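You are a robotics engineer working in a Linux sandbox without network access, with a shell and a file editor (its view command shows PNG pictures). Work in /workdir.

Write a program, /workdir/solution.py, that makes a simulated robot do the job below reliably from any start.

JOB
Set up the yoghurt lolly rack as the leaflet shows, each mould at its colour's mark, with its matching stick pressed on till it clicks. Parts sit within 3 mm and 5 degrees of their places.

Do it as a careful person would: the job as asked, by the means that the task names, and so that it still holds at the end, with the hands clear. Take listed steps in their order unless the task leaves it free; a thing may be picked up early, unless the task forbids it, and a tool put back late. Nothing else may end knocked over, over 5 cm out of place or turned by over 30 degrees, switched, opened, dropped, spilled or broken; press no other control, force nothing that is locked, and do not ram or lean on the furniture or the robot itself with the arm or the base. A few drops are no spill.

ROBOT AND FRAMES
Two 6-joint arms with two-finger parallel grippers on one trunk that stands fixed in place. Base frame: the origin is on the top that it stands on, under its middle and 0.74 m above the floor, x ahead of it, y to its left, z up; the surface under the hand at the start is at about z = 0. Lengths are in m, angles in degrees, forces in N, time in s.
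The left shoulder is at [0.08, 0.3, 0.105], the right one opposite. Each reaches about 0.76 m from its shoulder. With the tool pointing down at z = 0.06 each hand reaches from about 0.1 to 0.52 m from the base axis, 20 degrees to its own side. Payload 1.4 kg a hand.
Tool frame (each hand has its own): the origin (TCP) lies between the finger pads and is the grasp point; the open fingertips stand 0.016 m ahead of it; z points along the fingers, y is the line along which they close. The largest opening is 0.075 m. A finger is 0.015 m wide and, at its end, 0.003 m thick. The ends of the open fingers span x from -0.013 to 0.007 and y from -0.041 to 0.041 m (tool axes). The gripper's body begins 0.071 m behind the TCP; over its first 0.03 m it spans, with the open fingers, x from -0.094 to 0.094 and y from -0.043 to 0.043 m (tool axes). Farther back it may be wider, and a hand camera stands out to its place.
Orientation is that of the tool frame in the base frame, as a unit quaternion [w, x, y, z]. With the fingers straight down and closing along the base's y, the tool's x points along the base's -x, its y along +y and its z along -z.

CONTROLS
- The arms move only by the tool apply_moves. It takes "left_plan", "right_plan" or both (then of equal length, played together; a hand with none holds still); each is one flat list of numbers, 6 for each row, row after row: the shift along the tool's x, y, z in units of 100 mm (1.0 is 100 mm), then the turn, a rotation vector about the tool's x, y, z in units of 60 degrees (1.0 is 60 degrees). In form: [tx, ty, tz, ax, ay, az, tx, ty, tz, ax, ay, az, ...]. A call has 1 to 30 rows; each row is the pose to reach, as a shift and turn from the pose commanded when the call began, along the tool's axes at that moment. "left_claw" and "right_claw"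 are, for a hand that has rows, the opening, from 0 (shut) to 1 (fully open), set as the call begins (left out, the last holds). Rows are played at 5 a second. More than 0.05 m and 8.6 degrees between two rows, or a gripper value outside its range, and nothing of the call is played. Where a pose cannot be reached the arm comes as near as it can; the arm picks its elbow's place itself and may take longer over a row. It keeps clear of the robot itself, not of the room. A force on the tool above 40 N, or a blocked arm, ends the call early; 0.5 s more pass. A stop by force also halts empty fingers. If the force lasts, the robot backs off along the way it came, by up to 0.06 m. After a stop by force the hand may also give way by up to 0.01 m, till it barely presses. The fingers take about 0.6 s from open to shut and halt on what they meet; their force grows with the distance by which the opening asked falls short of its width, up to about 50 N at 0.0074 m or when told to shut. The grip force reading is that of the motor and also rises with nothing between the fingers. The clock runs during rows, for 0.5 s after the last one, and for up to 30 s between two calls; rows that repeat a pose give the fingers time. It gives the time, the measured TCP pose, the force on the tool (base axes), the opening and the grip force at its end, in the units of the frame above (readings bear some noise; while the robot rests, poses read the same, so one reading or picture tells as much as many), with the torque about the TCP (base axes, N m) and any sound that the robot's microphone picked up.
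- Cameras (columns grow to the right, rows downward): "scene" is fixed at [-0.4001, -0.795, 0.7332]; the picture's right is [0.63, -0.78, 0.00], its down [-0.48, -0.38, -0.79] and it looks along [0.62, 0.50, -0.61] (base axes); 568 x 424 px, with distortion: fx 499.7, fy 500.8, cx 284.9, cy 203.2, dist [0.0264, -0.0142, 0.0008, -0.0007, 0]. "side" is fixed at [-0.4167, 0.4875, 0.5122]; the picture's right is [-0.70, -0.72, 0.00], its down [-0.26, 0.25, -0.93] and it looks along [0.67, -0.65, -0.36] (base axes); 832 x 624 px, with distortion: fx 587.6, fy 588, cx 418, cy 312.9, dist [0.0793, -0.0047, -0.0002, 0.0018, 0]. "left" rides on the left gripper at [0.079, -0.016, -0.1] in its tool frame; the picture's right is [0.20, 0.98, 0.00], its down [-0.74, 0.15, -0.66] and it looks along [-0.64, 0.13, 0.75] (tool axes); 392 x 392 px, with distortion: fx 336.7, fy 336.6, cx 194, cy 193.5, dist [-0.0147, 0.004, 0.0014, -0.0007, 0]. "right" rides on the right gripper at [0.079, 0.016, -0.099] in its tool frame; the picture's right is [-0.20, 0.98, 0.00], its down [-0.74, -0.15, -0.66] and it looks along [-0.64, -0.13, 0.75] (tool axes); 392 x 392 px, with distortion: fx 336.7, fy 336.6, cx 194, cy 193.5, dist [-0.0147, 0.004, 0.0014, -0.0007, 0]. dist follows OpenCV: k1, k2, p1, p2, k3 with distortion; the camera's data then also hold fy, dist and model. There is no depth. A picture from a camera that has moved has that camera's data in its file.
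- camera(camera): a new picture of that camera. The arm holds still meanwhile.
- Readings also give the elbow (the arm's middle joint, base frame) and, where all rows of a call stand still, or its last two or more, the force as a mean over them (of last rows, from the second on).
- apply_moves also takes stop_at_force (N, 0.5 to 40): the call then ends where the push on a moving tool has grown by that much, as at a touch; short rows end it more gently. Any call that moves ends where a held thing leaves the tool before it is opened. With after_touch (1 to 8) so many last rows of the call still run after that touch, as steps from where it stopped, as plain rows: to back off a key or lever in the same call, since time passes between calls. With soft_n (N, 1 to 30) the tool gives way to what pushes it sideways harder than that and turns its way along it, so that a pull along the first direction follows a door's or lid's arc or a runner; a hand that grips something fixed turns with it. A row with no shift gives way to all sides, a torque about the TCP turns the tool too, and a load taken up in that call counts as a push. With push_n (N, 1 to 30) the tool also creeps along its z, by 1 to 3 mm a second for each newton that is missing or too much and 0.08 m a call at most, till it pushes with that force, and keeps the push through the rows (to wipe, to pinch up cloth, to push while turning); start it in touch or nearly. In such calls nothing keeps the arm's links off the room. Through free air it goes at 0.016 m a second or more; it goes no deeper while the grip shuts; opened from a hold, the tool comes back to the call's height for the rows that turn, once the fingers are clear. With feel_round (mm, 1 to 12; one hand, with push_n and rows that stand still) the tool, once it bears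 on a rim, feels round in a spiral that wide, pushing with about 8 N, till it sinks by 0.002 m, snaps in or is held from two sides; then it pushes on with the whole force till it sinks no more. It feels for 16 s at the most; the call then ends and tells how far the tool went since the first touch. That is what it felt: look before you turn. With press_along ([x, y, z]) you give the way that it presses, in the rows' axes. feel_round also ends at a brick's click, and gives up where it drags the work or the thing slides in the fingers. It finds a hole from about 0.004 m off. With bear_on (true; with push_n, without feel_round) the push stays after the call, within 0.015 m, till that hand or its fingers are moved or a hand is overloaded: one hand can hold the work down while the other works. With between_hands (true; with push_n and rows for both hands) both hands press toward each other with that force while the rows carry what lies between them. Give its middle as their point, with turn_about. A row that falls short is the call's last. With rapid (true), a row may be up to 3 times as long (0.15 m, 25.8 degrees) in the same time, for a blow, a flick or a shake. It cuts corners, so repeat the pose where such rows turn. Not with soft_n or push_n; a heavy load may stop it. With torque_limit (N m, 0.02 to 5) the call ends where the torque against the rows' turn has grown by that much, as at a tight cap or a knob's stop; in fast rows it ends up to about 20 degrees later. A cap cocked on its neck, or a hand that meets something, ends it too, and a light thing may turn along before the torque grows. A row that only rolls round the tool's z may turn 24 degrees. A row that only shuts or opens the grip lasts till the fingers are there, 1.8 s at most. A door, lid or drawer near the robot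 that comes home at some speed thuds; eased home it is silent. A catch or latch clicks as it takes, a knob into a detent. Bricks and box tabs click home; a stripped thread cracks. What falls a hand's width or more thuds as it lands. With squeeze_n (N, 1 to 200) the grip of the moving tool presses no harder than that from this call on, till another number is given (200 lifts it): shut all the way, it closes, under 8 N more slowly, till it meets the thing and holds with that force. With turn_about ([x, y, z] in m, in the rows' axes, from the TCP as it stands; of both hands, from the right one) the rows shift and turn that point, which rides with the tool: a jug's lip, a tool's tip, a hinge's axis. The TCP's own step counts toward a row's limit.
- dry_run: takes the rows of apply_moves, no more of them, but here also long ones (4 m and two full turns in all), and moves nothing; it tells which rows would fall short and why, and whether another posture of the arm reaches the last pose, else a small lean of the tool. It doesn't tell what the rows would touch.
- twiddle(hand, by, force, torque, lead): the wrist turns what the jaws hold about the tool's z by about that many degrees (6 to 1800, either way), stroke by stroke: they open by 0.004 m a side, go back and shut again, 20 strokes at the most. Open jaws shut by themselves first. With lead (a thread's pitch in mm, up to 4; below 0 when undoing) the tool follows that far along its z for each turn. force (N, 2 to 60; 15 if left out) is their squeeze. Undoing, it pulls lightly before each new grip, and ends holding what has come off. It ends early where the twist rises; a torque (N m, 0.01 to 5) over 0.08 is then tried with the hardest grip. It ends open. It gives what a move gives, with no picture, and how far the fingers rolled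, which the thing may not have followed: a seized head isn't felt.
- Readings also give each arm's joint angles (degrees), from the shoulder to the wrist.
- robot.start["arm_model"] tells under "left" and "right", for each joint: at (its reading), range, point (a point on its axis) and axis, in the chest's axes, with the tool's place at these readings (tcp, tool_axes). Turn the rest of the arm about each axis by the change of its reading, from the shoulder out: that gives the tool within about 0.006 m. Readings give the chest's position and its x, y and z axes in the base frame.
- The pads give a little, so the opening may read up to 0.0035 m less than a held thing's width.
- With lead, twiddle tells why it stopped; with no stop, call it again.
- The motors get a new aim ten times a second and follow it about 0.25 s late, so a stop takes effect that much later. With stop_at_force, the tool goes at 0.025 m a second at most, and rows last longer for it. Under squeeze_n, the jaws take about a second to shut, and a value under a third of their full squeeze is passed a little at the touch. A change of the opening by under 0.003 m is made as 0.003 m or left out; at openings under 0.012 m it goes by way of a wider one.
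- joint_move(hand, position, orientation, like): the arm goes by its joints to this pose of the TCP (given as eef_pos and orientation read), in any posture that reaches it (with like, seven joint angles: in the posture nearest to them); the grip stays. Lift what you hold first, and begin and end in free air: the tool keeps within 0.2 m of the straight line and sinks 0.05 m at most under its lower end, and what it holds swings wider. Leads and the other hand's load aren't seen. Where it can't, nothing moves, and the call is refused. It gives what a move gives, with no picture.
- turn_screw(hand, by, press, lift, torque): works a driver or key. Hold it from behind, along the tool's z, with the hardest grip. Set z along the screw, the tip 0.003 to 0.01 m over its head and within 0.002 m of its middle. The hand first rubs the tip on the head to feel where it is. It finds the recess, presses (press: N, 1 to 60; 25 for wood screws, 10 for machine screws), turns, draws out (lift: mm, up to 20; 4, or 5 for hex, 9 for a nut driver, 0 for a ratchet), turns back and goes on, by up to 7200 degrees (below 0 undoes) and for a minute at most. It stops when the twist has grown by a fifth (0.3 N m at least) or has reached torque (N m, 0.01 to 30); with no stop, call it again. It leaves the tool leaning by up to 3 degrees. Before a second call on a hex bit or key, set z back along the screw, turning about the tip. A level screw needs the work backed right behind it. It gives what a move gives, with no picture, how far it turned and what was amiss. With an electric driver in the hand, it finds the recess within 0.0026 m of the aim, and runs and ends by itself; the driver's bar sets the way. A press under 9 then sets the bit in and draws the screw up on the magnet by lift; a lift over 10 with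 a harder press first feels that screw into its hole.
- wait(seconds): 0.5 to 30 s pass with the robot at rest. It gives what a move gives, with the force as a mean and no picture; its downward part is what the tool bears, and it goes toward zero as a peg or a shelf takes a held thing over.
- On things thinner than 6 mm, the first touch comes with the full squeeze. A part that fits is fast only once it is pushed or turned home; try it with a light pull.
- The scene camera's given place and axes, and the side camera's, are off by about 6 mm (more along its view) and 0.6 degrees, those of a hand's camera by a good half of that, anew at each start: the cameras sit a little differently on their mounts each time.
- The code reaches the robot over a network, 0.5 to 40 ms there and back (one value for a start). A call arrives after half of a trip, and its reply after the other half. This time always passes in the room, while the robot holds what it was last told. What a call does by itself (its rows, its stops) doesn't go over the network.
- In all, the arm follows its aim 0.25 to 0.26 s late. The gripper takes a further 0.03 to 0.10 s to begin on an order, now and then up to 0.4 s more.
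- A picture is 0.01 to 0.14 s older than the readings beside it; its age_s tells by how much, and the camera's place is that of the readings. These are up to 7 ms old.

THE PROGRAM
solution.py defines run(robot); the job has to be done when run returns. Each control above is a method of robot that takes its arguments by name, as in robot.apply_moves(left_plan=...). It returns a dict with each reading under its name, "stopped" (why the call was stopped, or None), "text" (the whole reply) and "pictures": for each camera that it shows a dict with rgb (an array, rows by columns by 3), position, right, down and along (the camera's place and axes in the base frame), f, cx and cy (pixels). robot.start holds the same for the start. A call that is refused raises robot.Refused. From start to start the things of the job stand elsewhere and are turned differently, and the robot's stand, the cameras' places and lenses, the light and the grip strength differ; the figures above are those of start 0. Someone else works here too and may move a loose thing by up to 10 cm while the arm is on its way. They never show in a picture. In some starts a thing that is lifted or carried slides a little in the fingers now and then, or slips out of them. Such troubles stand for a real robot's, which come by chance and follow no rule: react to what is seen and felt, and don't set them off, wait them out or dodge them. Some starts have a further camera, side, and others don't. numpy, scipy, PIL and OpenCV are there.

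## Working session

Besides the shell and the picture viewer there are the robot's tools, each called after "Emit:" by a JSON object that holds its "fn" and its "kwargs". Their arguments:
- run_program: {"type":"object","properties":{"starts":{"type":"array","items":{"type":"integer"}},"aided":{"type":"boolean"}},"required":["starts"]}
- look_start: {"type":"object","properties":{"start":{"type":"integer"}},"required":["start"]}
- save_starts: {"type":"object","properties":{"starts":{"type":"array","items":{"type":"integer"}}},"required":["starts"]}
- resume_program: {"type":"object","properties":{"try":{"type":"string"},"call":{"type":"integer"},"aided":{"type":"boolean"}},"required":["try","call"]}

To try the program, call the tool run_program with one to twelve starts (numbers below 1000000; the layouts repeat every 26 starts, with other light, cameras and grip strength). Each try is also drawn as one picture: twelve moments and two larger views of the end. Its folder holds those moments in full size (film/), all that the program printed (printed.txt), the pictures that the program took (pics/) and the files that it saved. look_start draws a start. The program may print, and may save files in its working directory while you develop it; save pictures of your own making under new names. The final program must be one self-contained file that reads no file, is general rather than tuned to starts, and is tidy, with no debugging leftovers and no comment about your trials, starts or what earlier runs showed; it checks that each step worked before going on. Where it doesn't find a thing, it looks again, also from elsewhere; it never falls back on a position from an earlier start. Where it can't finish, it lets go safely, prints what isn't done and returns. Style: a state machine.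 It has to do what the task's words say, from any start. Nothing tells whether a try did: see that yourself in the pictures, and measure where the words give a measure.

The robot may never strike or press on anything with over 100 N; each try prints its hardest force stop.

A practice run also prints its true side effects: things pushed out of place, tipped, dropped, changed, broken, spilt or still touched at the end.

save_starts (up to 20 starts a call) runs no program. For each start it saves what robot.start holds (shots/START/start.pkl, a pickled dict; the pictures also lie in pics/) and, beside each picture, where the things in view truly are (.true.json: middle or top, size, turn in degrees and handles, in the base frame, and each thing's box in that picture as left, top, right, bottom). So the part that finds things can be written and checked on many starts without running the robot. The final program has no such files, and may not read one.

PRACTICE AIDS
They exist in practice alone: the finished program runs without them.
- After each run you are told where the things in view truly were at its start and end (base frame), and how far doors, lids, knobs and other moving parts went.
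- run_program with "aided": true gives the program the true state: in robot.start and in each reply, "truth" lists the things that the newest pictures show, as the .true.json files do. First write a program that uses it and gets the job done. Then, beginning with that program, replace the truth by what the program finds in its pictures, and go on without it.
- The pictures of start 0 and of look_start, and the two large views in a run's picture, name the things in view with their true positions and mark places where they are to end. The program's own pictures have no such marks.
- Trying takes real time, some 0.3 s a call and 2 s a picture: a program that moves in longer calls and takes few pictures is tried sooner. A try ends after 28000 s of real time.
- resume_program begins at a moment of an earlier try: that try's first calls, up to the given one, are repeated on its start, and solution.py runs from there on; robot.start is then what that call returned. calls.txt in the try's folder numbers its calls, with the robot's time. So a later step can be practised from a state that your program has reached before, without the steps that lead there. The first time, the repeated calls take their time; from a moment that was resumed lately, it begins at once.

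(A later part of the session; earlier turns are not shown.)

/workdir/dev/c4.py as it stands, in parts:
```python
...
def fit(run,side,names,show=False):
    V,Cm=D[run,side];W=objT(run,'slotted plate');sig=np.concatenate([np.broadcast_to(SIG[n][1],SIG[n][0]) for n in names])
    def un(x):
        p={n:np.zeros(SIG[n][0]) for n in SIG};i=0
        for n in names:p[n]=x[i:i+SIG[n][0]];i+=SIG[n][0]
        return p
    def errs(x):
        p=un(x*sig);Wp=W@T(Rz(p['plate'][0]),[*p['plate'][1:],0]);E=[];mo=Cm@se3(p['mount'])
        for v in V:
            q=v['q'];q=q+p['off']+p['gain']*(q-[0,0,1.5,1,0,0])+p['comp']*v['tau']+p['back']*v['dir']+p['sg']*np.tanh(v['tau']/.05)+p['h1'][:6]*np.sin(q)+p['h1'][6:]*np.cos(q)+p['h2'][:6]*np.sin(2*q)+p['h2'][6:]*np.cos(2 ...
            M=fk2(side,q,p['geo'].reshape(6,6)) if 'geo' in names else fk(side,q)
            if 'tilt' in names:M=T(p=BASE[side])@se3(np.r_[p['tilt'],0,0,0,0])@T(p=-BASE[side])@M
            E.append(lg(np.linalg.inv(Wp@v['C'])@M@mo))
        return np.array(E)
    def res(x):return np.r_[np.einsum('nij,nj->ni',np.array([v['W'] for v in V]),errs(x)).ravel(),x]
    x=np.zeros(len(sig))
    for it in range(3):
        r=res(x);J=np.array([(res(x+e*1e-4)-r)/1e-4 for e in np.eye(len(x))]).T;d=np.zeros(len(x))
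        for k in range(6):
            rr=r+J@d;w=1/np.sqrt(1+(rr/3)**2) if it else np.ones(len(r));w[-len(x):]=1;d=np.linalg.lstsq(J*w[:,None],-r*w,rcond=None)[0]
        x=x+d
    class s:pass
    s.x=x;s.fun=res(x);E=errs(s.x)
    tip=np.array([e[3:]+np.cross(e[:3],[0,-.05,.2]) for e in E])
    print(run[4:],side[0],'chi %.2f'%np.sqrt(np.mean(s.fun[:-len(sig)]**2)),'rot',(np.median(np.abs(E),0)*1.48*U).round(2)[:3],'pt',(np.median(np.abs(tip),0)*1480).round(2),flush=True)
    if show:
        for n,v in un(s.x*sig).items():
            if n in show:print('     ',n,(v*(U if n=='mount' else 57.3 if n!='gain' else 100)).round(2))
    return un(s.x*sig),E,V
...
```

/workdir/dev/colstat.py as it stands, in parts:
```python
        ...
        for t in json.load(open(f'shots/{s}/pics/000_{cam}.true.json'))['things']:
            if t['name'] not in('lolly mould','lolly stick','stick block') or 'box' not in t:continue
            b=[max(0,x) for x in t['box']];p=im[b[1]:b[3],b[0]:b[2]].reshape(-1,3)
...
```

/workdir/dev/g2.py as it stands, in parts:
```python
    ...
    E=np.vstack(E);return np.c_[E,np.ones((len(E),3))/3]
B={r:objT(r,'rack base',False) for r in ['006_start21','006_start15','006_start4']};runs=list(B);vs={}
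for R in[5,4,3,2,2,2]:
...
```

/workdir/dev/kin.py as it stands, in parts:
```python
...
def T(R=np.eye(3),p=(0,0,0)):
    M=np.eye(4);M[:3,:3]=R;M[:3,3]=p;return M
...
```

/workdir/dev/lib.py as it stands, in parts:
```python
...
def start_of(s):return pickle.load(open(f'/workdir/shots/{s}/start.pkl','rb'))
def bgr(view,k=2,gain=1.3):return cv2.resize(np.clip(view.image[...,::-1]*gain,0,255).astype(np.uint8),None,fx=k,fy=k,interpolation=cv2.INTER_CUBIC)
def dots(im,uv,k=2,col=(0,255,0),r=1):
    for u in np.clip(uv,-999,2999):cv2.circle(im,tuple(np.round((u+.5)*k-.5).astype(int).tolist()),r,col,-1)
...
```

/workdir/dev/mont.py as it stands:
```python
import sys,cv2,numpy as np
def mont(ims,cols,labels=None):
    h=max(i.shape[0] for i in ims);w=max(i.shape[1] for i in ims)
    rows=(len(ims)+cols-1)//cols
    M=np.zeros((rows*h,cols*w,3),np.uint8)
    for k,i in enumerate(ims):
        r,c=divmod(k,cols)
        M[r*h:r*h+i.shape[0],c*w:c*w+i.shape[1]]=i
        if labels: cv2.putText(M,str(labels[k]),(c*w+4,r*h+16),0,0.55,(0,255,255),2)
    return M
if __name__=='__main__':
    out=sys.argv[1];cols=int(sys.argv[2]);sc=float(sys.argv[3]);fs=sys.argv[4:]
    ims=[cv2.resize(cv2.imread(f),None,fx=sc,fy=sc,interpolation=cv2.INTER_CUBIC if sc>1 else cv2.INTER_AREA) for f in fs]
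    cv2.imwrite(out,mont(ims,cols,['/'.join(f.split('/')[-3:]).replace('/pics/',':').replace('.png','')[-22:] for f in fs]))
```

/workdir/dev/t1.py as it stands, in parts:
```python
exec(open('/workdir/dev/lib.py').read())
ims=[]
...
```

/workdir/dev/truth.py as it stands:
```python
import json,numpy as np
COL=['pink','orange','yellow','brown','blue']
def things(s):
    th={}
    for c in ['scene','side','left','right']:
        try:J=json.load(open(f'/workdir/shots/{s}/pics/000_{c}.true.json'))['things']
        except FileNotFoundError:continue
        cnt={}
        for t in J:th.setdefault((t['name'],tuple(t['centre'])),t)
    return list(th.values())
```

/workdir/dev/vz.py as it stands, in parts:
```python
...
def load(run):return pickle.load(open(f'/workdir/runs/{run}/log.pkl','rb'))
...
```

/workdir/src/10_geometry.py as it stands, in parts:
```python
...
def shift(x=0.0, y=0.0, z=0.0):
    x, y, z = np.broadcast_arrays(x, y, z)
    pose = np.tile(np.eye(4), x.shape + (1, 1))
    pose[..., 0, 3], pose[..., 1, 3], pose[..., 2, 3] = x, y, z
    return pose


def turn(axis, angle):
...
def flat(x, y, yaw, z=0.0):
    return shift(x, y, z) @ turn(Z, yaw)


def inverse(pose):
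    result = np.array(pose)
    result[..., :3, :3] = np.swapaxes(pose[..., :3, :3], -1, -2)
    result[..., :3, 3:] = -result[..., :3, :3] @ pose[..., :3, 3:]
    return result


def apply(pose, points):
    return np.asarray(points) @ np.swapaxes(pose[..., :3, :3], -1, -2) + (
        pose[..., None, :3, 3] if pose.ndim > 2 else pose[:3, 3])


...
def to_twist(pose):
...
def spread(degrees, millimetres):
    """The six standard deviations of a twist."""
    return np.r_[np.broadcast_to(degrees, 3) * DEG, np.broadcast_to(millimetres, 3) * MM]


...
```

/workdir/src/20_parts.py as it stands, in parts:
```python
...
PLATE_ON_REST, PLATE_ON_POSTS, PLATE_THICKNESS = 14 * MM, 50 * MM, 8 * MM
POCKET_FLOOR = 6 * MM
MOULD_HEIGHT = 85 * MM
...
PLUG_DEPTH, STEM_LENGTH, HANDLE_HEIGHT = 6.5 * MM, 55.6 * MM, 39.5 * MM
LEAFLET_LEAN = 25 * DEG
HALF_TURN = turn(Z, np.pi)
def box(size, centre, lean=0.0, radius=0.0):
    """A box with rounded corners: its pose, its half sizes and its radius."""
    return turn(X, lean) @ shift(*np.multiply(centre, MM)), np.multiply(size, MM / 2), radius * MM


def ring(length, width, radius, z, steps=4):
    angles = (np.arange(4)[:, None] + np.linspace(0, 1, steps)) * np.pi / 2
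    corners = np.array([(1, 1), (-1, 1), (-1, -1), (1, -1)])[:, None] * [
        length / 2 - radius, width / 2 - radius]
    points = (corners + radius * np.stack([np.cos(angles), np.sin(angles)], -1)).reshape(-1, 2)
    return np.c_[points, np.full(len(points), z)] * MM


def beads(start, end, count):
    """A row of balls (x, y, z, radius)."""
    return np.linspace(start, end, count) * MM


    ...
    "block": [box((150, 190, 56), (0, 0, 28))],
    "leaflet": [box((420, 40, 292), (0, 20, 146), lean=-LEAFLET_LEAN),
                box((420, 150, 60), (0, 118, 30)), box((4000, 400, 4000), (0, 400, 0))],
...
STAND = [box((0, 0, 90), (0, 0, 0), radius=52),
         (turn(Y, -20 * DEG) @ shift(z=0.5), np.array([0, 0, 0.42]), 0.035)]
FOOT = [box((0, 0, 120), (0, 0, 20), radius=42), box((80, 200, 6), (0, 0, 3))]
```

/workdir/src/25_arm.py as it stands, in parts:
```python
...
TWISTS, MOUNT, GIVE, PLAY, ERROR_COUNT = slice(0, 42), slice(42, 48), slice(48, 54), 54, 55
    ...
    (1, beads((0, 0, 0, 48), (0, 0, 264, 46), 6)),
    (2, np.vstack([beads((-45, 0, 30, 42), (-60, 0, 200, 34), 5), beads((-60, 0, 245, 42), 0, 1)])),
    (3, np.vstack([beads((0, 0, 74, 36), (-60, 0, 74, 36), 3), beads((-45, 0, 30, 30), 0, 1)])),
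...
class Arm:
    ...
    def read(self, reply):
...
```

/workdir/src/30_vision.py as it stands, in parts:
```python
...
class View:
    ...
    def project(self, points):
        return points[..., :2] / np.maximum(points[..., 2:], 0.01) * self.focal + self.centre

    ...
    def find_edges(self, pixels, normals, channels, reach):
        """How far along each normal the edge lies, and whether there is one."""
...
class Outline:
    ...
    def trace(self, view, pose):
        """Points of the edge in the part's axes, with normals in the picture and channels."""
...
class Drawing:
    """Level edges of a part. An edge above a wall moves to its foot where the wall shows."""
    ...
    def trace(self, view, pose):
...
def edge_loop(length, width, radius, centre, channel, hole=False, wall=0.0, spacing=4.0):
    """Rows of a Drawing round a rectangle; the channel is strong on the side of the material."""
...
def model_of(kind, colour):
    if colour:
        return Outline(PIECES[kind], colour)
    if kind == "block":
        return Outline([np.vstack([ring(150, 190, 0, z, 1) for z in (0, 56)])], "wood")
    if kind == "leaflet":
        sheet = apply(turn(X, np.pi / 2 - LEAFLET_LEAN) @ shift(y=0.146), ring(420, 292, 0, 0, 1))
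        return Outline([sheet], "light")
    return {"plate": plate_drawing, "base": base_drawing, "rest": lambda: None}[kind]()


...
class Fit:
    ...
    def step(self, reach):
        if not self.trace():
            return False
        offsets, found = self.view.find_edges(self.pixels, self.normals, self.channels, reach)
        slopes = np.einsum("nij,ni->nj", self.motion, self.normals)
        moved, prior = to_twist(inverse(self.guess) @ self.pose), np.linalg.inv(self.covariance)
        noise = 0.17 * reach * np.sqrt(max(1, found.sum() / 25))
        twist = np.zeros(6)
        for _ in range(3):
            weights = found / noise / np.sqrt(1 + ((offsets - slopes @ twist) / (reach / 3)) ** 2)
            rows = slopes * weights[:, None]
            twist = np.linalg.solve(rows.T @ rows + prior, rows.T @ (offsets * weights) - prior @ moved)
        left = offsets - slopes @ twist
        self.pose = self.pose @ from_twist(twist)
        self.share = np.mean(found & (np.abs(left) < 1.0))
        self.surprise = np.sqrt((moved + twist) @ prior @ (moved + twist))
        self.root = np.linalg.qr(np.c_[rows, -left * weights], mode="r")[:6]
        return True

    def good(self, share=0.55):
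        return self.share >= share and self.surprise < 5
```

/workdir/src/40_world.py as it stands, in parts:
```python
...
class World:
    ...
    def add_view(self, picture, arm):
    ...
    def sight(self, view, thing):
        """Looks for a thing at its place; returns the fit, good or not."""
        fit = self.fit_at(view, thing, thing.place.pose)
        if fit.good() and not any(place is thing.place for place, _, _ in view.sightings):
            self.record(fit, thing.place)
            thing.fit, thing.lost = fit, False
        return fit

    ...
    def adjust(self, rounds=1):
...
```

View /workdir/tmp/a.png

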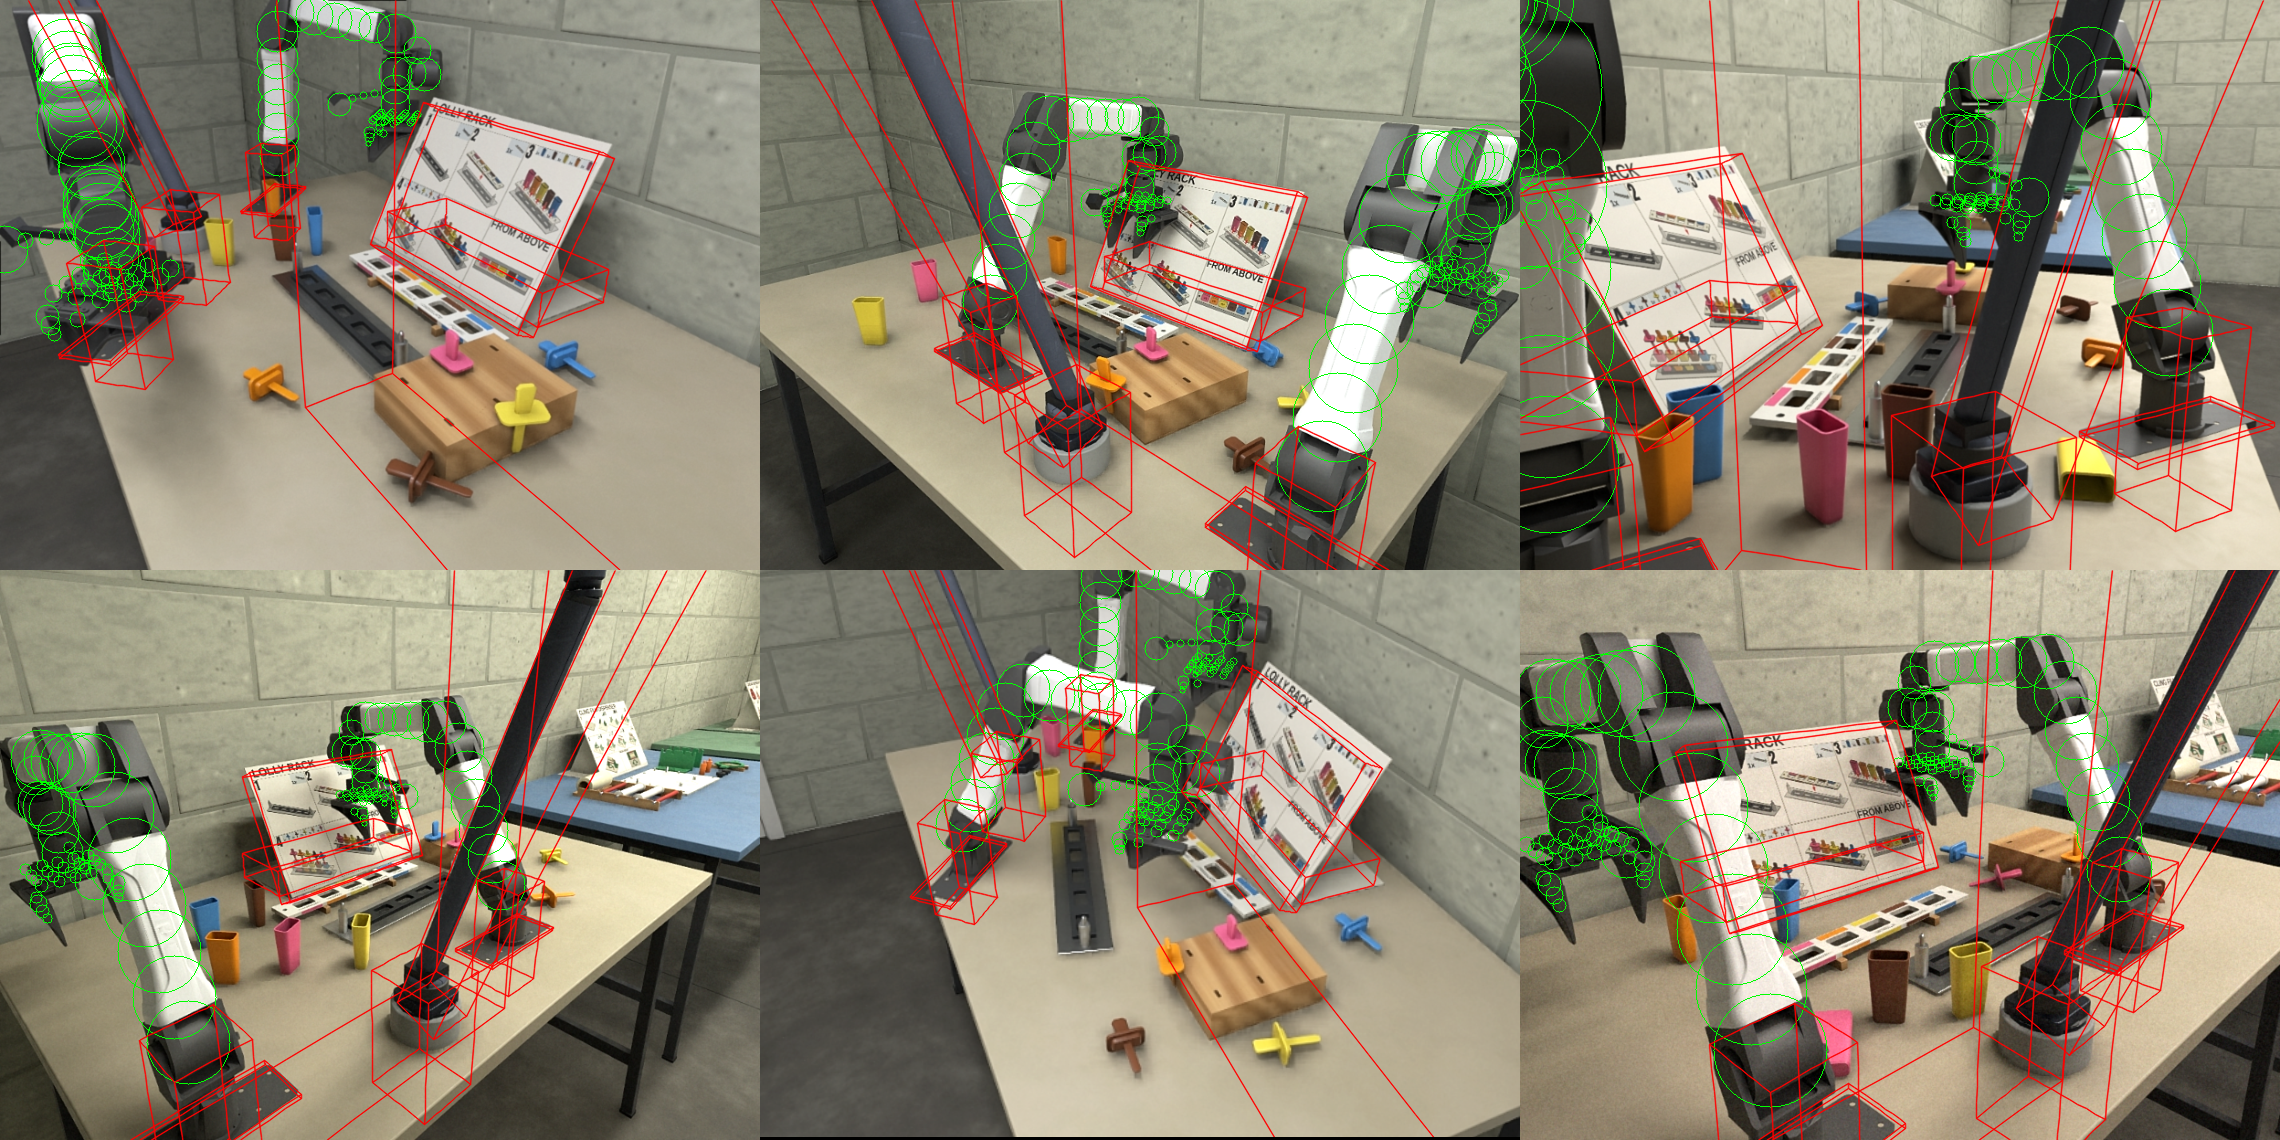

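```bash
cd /workdir && rm -f tmp/*.png && python - <<'E'
p='src/20_parts.py';s=open(p).read()
s=s.replace('LEAFLET_LEAN = 25 * DEG','LEAFLET_LEAN = 26.8 * DEG').replace('box((420, 40, 292), (0, 20, 146)','box((420, 40, 297), (0, 20, 148.5)').replace('turn(Y, -20 * DEG)','turn(Y, -21 * DEG)')
open(p,'w').write(s)
p='src/30_vision.py';s=open(p).read()
s=s.replace('shift(y=0.146), ring(420, 292','shift(y=0.1485), ring(420, 297')
open(p,'w').write(s)
p='src/25_arm.py';s=open(p).read()
s=s.replace('beads((-45, 0, 30, 42), (-60, 0, 200, 34), 5)','beads((-52, 0, 5, 48), (-60, 0, 200, 34), 5)')
open(p,'w').write(s)
E
cat >> dev/lib.py <<'E'
def true_pose(t):
    n=t['name'];yaw=t['yaw']*DEG;x,y,z=t['centre']
    if n=='leaflet':return flat(x,y,yaw)@shift(y=-.0965)
    if n=='slotted plate':return flat(x,y,yaw,z-.004)
    if n=='lolly mould' and t['tilt']<20:return flat(x,y,yaw,z-.0425)
    if n=='lolly stick' and t['tilt']<20:return flat(x,y,yaw,z+.0075)
    if n in('lolly mould','lolly stick'):return None
    return flat(x,y,yaw)
def replay(run):
    "yields (reply with readings, side, picture)"
    last=None
    for tag,r in pickle.load(open(f'/workdir/runs/{run}/log.pkl','rb')):
        if tag[0]!='pic':last=r
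        elif tag[1] in('left','right') and last:yield last,tag[1],r['pictures'][tag[1]]
E
cat > dev/t2.py <<'E'
exec(open('/workdir/dev/lib.py').read())
run=sys.argv[1];s=int(run.split('start')[1]);d=start_of(s);w=World(d);T={t['name']:t for t in true_things(s)}
for th,n in[(w.plate,'slotted plate'),(w.base,'rack base'),(w.block,'stick block'),(w.leaflet,'leaflet')]:
    w.put(th,true_pose(T[n])@flat(.004,-.003,.01),LEVEL)
ims=[];t0=time.time();st={}
for i,(r,side,pic) in enumerate(replay(run)):
    arm=w.arms[side=='right'];arm.read(r);v=w.add_view(pic,arm);im=bgr(v,1.3);line=''
    for th in w.things:
        if th.place:
            f=w.sight(v,th)
            if f.count>=16:
                line+=f' {th.kind} n{f.count} sh{f.share:.2f} su{f.surprise:.1f}';dots(im,f.pixels,1.3,(0,255,0) if f.good() else(0,0,255));st.setdefault(th.kind,[]).append(f.share)
            if th is w.plate and f.good():w.adjust()
    w.adjust(2);ims.append(im)
    if i<5 or i%12==0:print(i,side,len(v.sightings),line,'w %.2f'%(v.weight or 0))
print('time',time.time()-t0,len(ims),{k:np.percentile(x,[10,50,90]).round(2) for k,x in st.items()},np.percentile([v.weight for v in w.views if v.sightings],[10,50,90]))
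for th,n in[(w.plate,'slotted plate'),(w.base,'rack base'),(w.block,'stick block'),(w.leaflet,'leaflet')]:print(n,to_twist(inverse(true_pose(T[n]))@th.pose)*U)
for a in w.arms:print(a.offsets/DEG,a.errors[MOUNT]*U,a.errors[48:]/DEG)
cv2.imwrite('/workdir/tmp/a.png',mont(ims[0:72:6],4))
E
python dev/t2.py 006_start4
```

```text
0 right 4  plate n299 sh0.90 su0.7 base n103 sh0.92 su1.4 leaflet n127 sh0.97 su1.5 w 0.81
1 right 3  plate n315 sh0.95 su1.5 base n183 sh0.80 su1.3 leaflet n87 sh1.00 su5.1 w 0.93
2 right 2  plate n33 sh1.00 su1.0 base n187 sh0.42 su1.2 w 0.97
3 right 4  plate n361 sh0.94 su0.5 base n27 sh1.00 su1.1 leaflet n68 sh1.00 su0.7 w 0.89
4 right 3  plate n306 sh0.90 su1.2 base n261 sh0.84 su0.5 leaflet n45 sh1.00 su0.4 w 0.97
12 right 4  plate n408 sh0.87 su1.4 base n158 sh0.68 su1.0 block n25 sh0.64 su0.3 leaflet n144 sh0.85 su2.2 w 0.66
24 right 3  plate n275 sh0.99 su1.6 base n34 sh0.91 su1.5 leaflet n53 sh1.00 su1.9 w 0.69
36 left 4  plate n380 sh0.95 su1.4 base n32 sh0.94 su1.4 leaflet n73 sh1.00 su0.3 w 0.87
48 left 4  plate n343 sh0.96 su0.5 base n103 sh0.91 su0.7 block n49 sh0.88 su1.0 leaflet n21 sh1.00 su4.3 w 0.56
60 left 3  plate n217 sh0.96 su0.7 base n47 sh1.00 su0.4 leaflet n49 sh1.00 su1.8 w 0.80
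time 9.912835359573364 72 {'plate': array([0.9 , 0.95, 0.97]), 'base': array([0.67, 0.92, 1.  ]), 'leaflet': array([0.85, 1.  , 1.  ]), 'block': array([0.65, 0.93, 0.98])} [0.547 0.811 0.932]
slotted plate [ 0.249 -0.082 -1.028  2.563  8.499 -0.948]
rack base [ 0.003 -0.069 -0.54   0.614  9.413 -0.69 ]
stick block [-0.011 -0.012 -0.46   1.531  6.02  -0.272]
leaflet [-0.524 -0.067 -0.306  3.123 12.145  1.904]
[-1.443  0.027 -0.445 -2.86  -2.26  -0.465] [-0.449  0.01  -0.052  0.521 -5.898  3.309] [ 0.     0.04   0.148  0.133  0.976  0.001 -0.102]
[-0.184 -0.195 -0.943 -0.842  0.986  0.543] [-0.429 -0.734 -0.669  1.335 -1.325 -5.592] [ 0.     0.03   0.17   0.268  1.04   0.001 -0.06 ]
```

View /workdir/tmp/a.png

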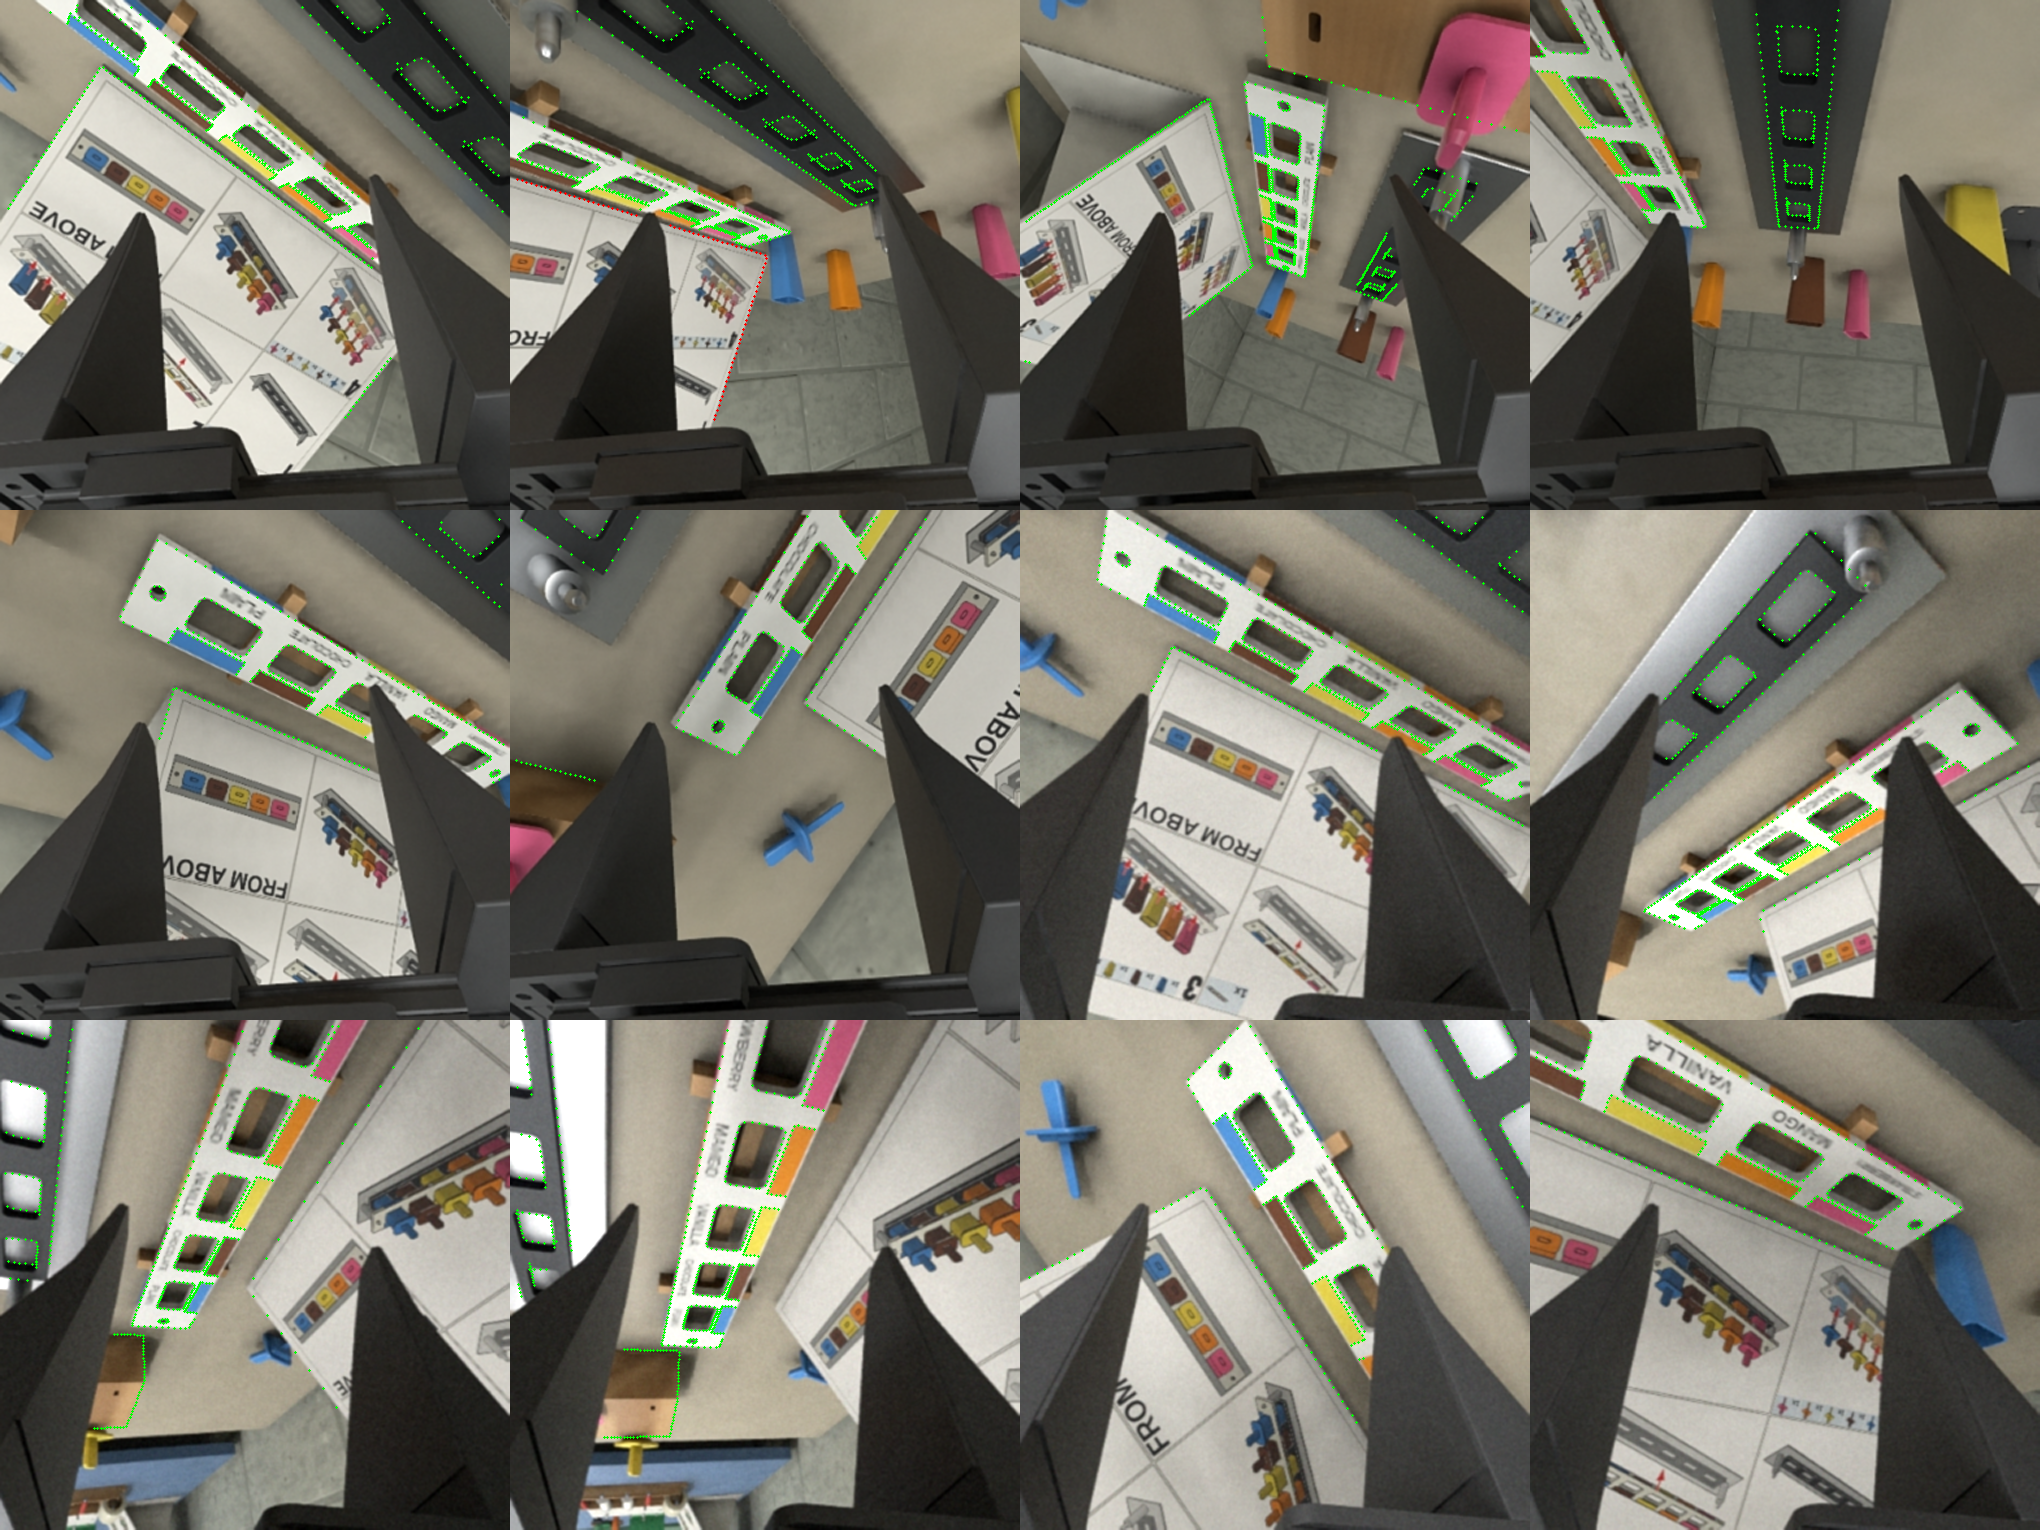

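```bash
cd /workdir && rm -f tmp/*.png && cat > dev/t3.py <<'E'
exec(open('/workdir/dev/lib.py').read())
FREE=spread((3,3,30),(50,50,10))
def basemodel(g):
    top=14;return Drawing([edge_loop(g[0],g[1],0,(0,0,top),"dark",wall=g[2],spacing=6)]+[edge_loop(g[3],g[4],g[5],(k*64,0,top),"dark",True,g[6]) for k in range(-2,3)])
for run in sys.argv[1:]:
  s=int(run.split('start')[1]);d=start_of(s);w=World(d);T={t['name']:t for t in true_things(s)}
  L=[(w.plate,'slotted plate'),(w.base,'rack base'),(w.block,'stick block'),(w.leaflet,'leaflet')]
  for th,n in L:w.put(th,true_pose(T[n]),LEVEL if th is w.plate else FREE)
  F=[];rows=[]
  for i,(r,side,pic) in enumerate(replay(run)):
    arm=w.arms[side=='right'];arm.read(r);v=w.add_view(pic,arm)
    for th in w.things:
        if th.place:
            f=w.sight(v,th)
            if th is w.plate and f.good():w.adjust()
            if th is w.base and f.good(.75) and f.count>120:F.append(f)
    w.adjust(1)
  w.adjust(3);print(run,np.percentile([v.weight for v in w.views if v.sightings],[10,50,90]))
  for th,n in L:print(n,to_twist(inverse(true_pose(T[n]))@th.pose)*U)
  A=[];b=[]
  for f in F:
    f.trace();off,found=f.view.find_edges(f.pixels,f.normals,f.channels,2);m=f.model;P,N,_=m.trace(f.view,f.pose)
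    px=f.view.project(apply(f.pose,P));idx=np.array([np.argmin(((px-p)**2).sum(1)) for p in f.pixels]);sl=np.einsum('nij,ni->nj',f.motion,f.normals)
    o=m.outward[idx];pocket=np.abs(m.corners[idx,1])<.015;pocket&=np.abs(m.corners[idx,0])<.155;low=P[idx,2]<m.corners[idx,2]-1e-4;out=(sl[:,3:]*o).sum(1)*1e-3
    J=np.c_[out*~pocket*(abs(o[:,0])>.9)/2,out*~pocket*(abs(o[:,1])>.9)/2,-sl[:,5]*low*~pocket*1e-3,-out*pocket*(abs(o[:,0])>.95)/2,-out*pocket*(abs(o[:,1])>.95)/2,out*pocket*(abs(o[:,:2]).max(1)<=.95),-sl[:,5]*low*pocket*1e-3]
    k=found&(abs(off)<1.5);Q,_=np.linalg.qr(sl[k]);A.append(J[k]-Q@(Q.T@J[k]));b.append(off[k]-Q@(Q.T@off[k]))
  A=np.vstack(A);b=np.concatenate(b);x=np.linalg.lstsq(A,b,rcond=None)[0];print('dL dW dwall | da db corner dwall',x,b.std(),(b-A@x).std())
E
python dev/t3.py 006_start4 006_start15 006_start21
```

```text
006_start4 [0.782 0.915 0.976]
slotted plate [ 0.014  0.    -1.044  2.376  7.971 -0.038]
rack base [-0.517  0.006 -0.552  0.373  8.656  1.601]
stick block [-0.713  0.013 -0.506  1.589  5.179  1.144]
leaflet [-3.913  0.101 -0.254  2.933  9.111  4.72 ]
dL dW dwall | da db corner dwall [ 0.145  0.039 -0.923 -0.218 -0.085 -0.167 -0.915] 0.27897545702211946 0.2389075599266127
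006_start15 [0.772 0.957 0.983]
slotted plate [  0.005  -0.005  -0.263   6.051 -10.051  -0.019]
rack base [ -0.681   0.133  -0.677   4.382 -10.824   2.227]
stick block [ -0.793  -0.033  -0.986   7.156 -13.748   1.383]
leaflet [ -3.968  -0.078  -1.013   7.649 -11.048   4.409]
dL dW dwall | da db corner dwall [ 1.724 -0.166 -1.925 -0.103 -0.646 -0.068 -1.83 ] 0.33671411237297805 0.24053412160122709
006_start21 [0.766 0.923 0.978]
slotted plate [ 0.001 -0.002 -0.317 -1.036 -7.836 -0.014]
rack base [ 0.78   0.128  0.088 -0.271  8.174  2.037]
stick block [-0.69  -0.158  0.144 -0.278 -6.638  1.593]
leaflet [-3.878  0.037  0.486 -0.336 -8.187  4.71 ]
dL dW dwall | da db corner dwall [-0.111 -0.149 -0.691  0.079 -0.017 -0.151 -0.773] 0.2695950992104548 0.23346173839087606
```

```bash
cd /workdir && python - <<'E'
p='src/20_parts.py';s=open(p).read()
s=s.replace('LEAFLET_LEAN = 26.8 * DEG','LEAFLET_LEAN = 30 * DEG').replace('POCKET_FLOOR = 6 * MM','POCKET_FLOOR = 7 * MM')
open(p,'w').write(s)
p='src/30_vision.py';s=open(p).read()
s=s.replace('apply(turn(X, np.pi / 2 - LEAFLET_LEAN)','apply(shift(z=6 * MM) @ turn(X, np.pi / 2 - LEAFLET_LEAN)')
open(p,'w').write(s)
E
cat > dev/t4.py <<'E'
exec(open('/workdir/dev/lib.py').read())
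FREE=spread((3,3,30),(50,50,10));R=[]
for run in sys.argv[1:]:
  s=int(run.split('start')[1]);d=start_of(s);w=World(d);T={t['name']:t for t in true_things(s)}
  L=[(w.plate,'slotted plate'),(w.base,'rack base'),(w.block,'stick block'),(w.leaflet,'leaflet')]
  for th,n in L:w.put(th,true_pose(T[n]),{'plate':spread((3,.05,.2),(.5,.5,.1)),'base':spread((.02,.02,.2),(.5,.5,5)),'block':spread((.02,.02,.2),(.5,.5,.1)),'leaflet':FREE}[th.kind])
  F=[]
  for i,(r,side,pic) in enumerate(replay(run)):
    arm=w.arms[side=='right'];arm.read(r);v=w.add_view(pic,arm)
    for th in w.things:
        if th.place:
            f=w.sight(v,th)
            if th is w.plate and f.good():w.adjust()
            if th is w.plate and f.good(.75) and f.count>150:F.append(f)
    w.adjust(1)
  w.adjust(3);print(run,np.percentile([v.weight for v in w.views if v.sightings],[10,50,90]))
  for th,n in L:print(n,to_twist(inverse(true_pose(T[n]))@th.pose)*U)
  for f in F:
    f.trace();off,found=f.view.find_edges(f.pixels,f.normals,f.channels,2);m=f.model;P,N,_=m.trace(f.view,f.pose)
    px=f.view.project(apply(f.pose,P));idx=np.array([np.argmin(((px-p)**2).sum(1)) for p in f.pixels]);sl=np.einsum('nij,ni->nj',f.motion,f.normals)
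    o=m.outward[idx];P=P[idx];cls=np.where(f.channels<5,0,np.where((abs(P[:,1])>.027)|(abs(P[:,0])>.185),1,np.where(abs(P[:,0])>.16,2,3)))
    R.append(np.c_[cls,o[:,:2],-sl[:,5]*.008,off,(sl[:,3:]*o).sum(1)*1e-3][found])
R=np.vstack(R)
for c,n in enumerate(['mark','rim','hole','slot']):
  for dn,k in[('+y',R[:,2]>.9),('-y',R[:,2]<-.9),('x',abs(R[:,1])>.9)]:
    k=k&(R[:,0]==c)
    if k.sum():print(n,dn,' '.join('%5.2f(%4d)'%(np.median(R[j,4]) if j.sum() else 0,j.sum()) for a,b in[(-99,-4),(-4,0),(0,1),(1,2),(2,3),(3,5),(5,99)] for j in[k&(R[:,3]>a)&(R[:,3]<=b)]))
E
python dev/t4.py 006_start4 006_start15 006_start21
```

```text
006_start4 [0.861 0.948 0.976]
slotted plate [ 0.19   0.031 -0.505  0.179 -0.133 -0.045]
rack base [-0.012  0.004 -0.023 -0.45   0.498  0.231]
stick block [-0.016  0.004  0.061  0.167  0.426  0.042]
leaflet [-0.309  0.096  0.254 -0.032  0.261 -0.699]
006_start15 [0.878 0.947 0.974]
slotted plate [ 0.178  0.023  0.391 -0.265 -0.096 -0.079]
rack base [-0.003  0.007  0.073 -0.227 -0.599 -0.214]
stick block [-0.022  0.01  -0.187  0.839 -0.235  0.079]
leaflet [-0.273 -0.066 -0.353  0.065 -0.653 -0.989]
006_start21 [0.878 0.939 0.973]
slotted plate [ 0.161  0.041 -0.397  0.1   -0.615 -0.046]
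rack base [ 0.011 -0.009  0.011  0.416  0.657  0.343]
stick block [-0.014  0.001  0.17   0.358  0.376  0.048]
leaflet [-0.257  0.112  0.387  0.227 -0.712 -0.813]
mark -y  0.25(  71)  0.07( 515) -0.07( 394) -0.09( 749) -0.06(1335) -0.02(4909) -0.03(5214)
mark x  0.03(1885) -0.05(1308) -0.08( 291) -0.08( 271) -0.07( 252) -0.02( 632) -0.01( 967)
rim +y -0.12( 520) -0.01( 300) -0.01(  19)  0.01(   8)  0.13(  11)  0.05(   1)  0.00(   0)
rim -y -0.06( 195)  0.08( 841)  0.15( 615)  0.24( 949)  0.18(1159)  0.15(2555)  0.18(2724)
rim x  0.04(1200) -0.06( 323)  0.16(  52)  0.38(  30) -0.01(  21) -0.16(  58) -0.08(  90)
hole +y  0.03( 105)  0.10(  61)  0.44(   7)  0.24(  11)  0.27(   6)  0.12(   7)  0.00(   0)
hole -y -0.17(   2)  0.13(  24)  0.38(   8) -0.11(   3) -0.01(  15) -0.13(  73) -0.15(  74)
hole x -0.08( 129) -0.20(  58)  0.03(   7) -0.20(  19) -0.23(  17) -0.10(  53) -0.05( 116)
slot +y  0.12(4147)  0.09(3170)  0.15( 273)  0.15( 166) -0.08( 101) -0.11( 135) -0.23(  71)
slot -y -0.47(  72) -0.12( 365)  0.24( 295)  0.45( 463)  0.02( 771) -0.03(2905)  0.04(3190)
slot x -0.03(2241) -0.02(1578)  0.13( 355)  0.28( 411) -0.03( 353) -0.01(1168)  0.06(1945)
```

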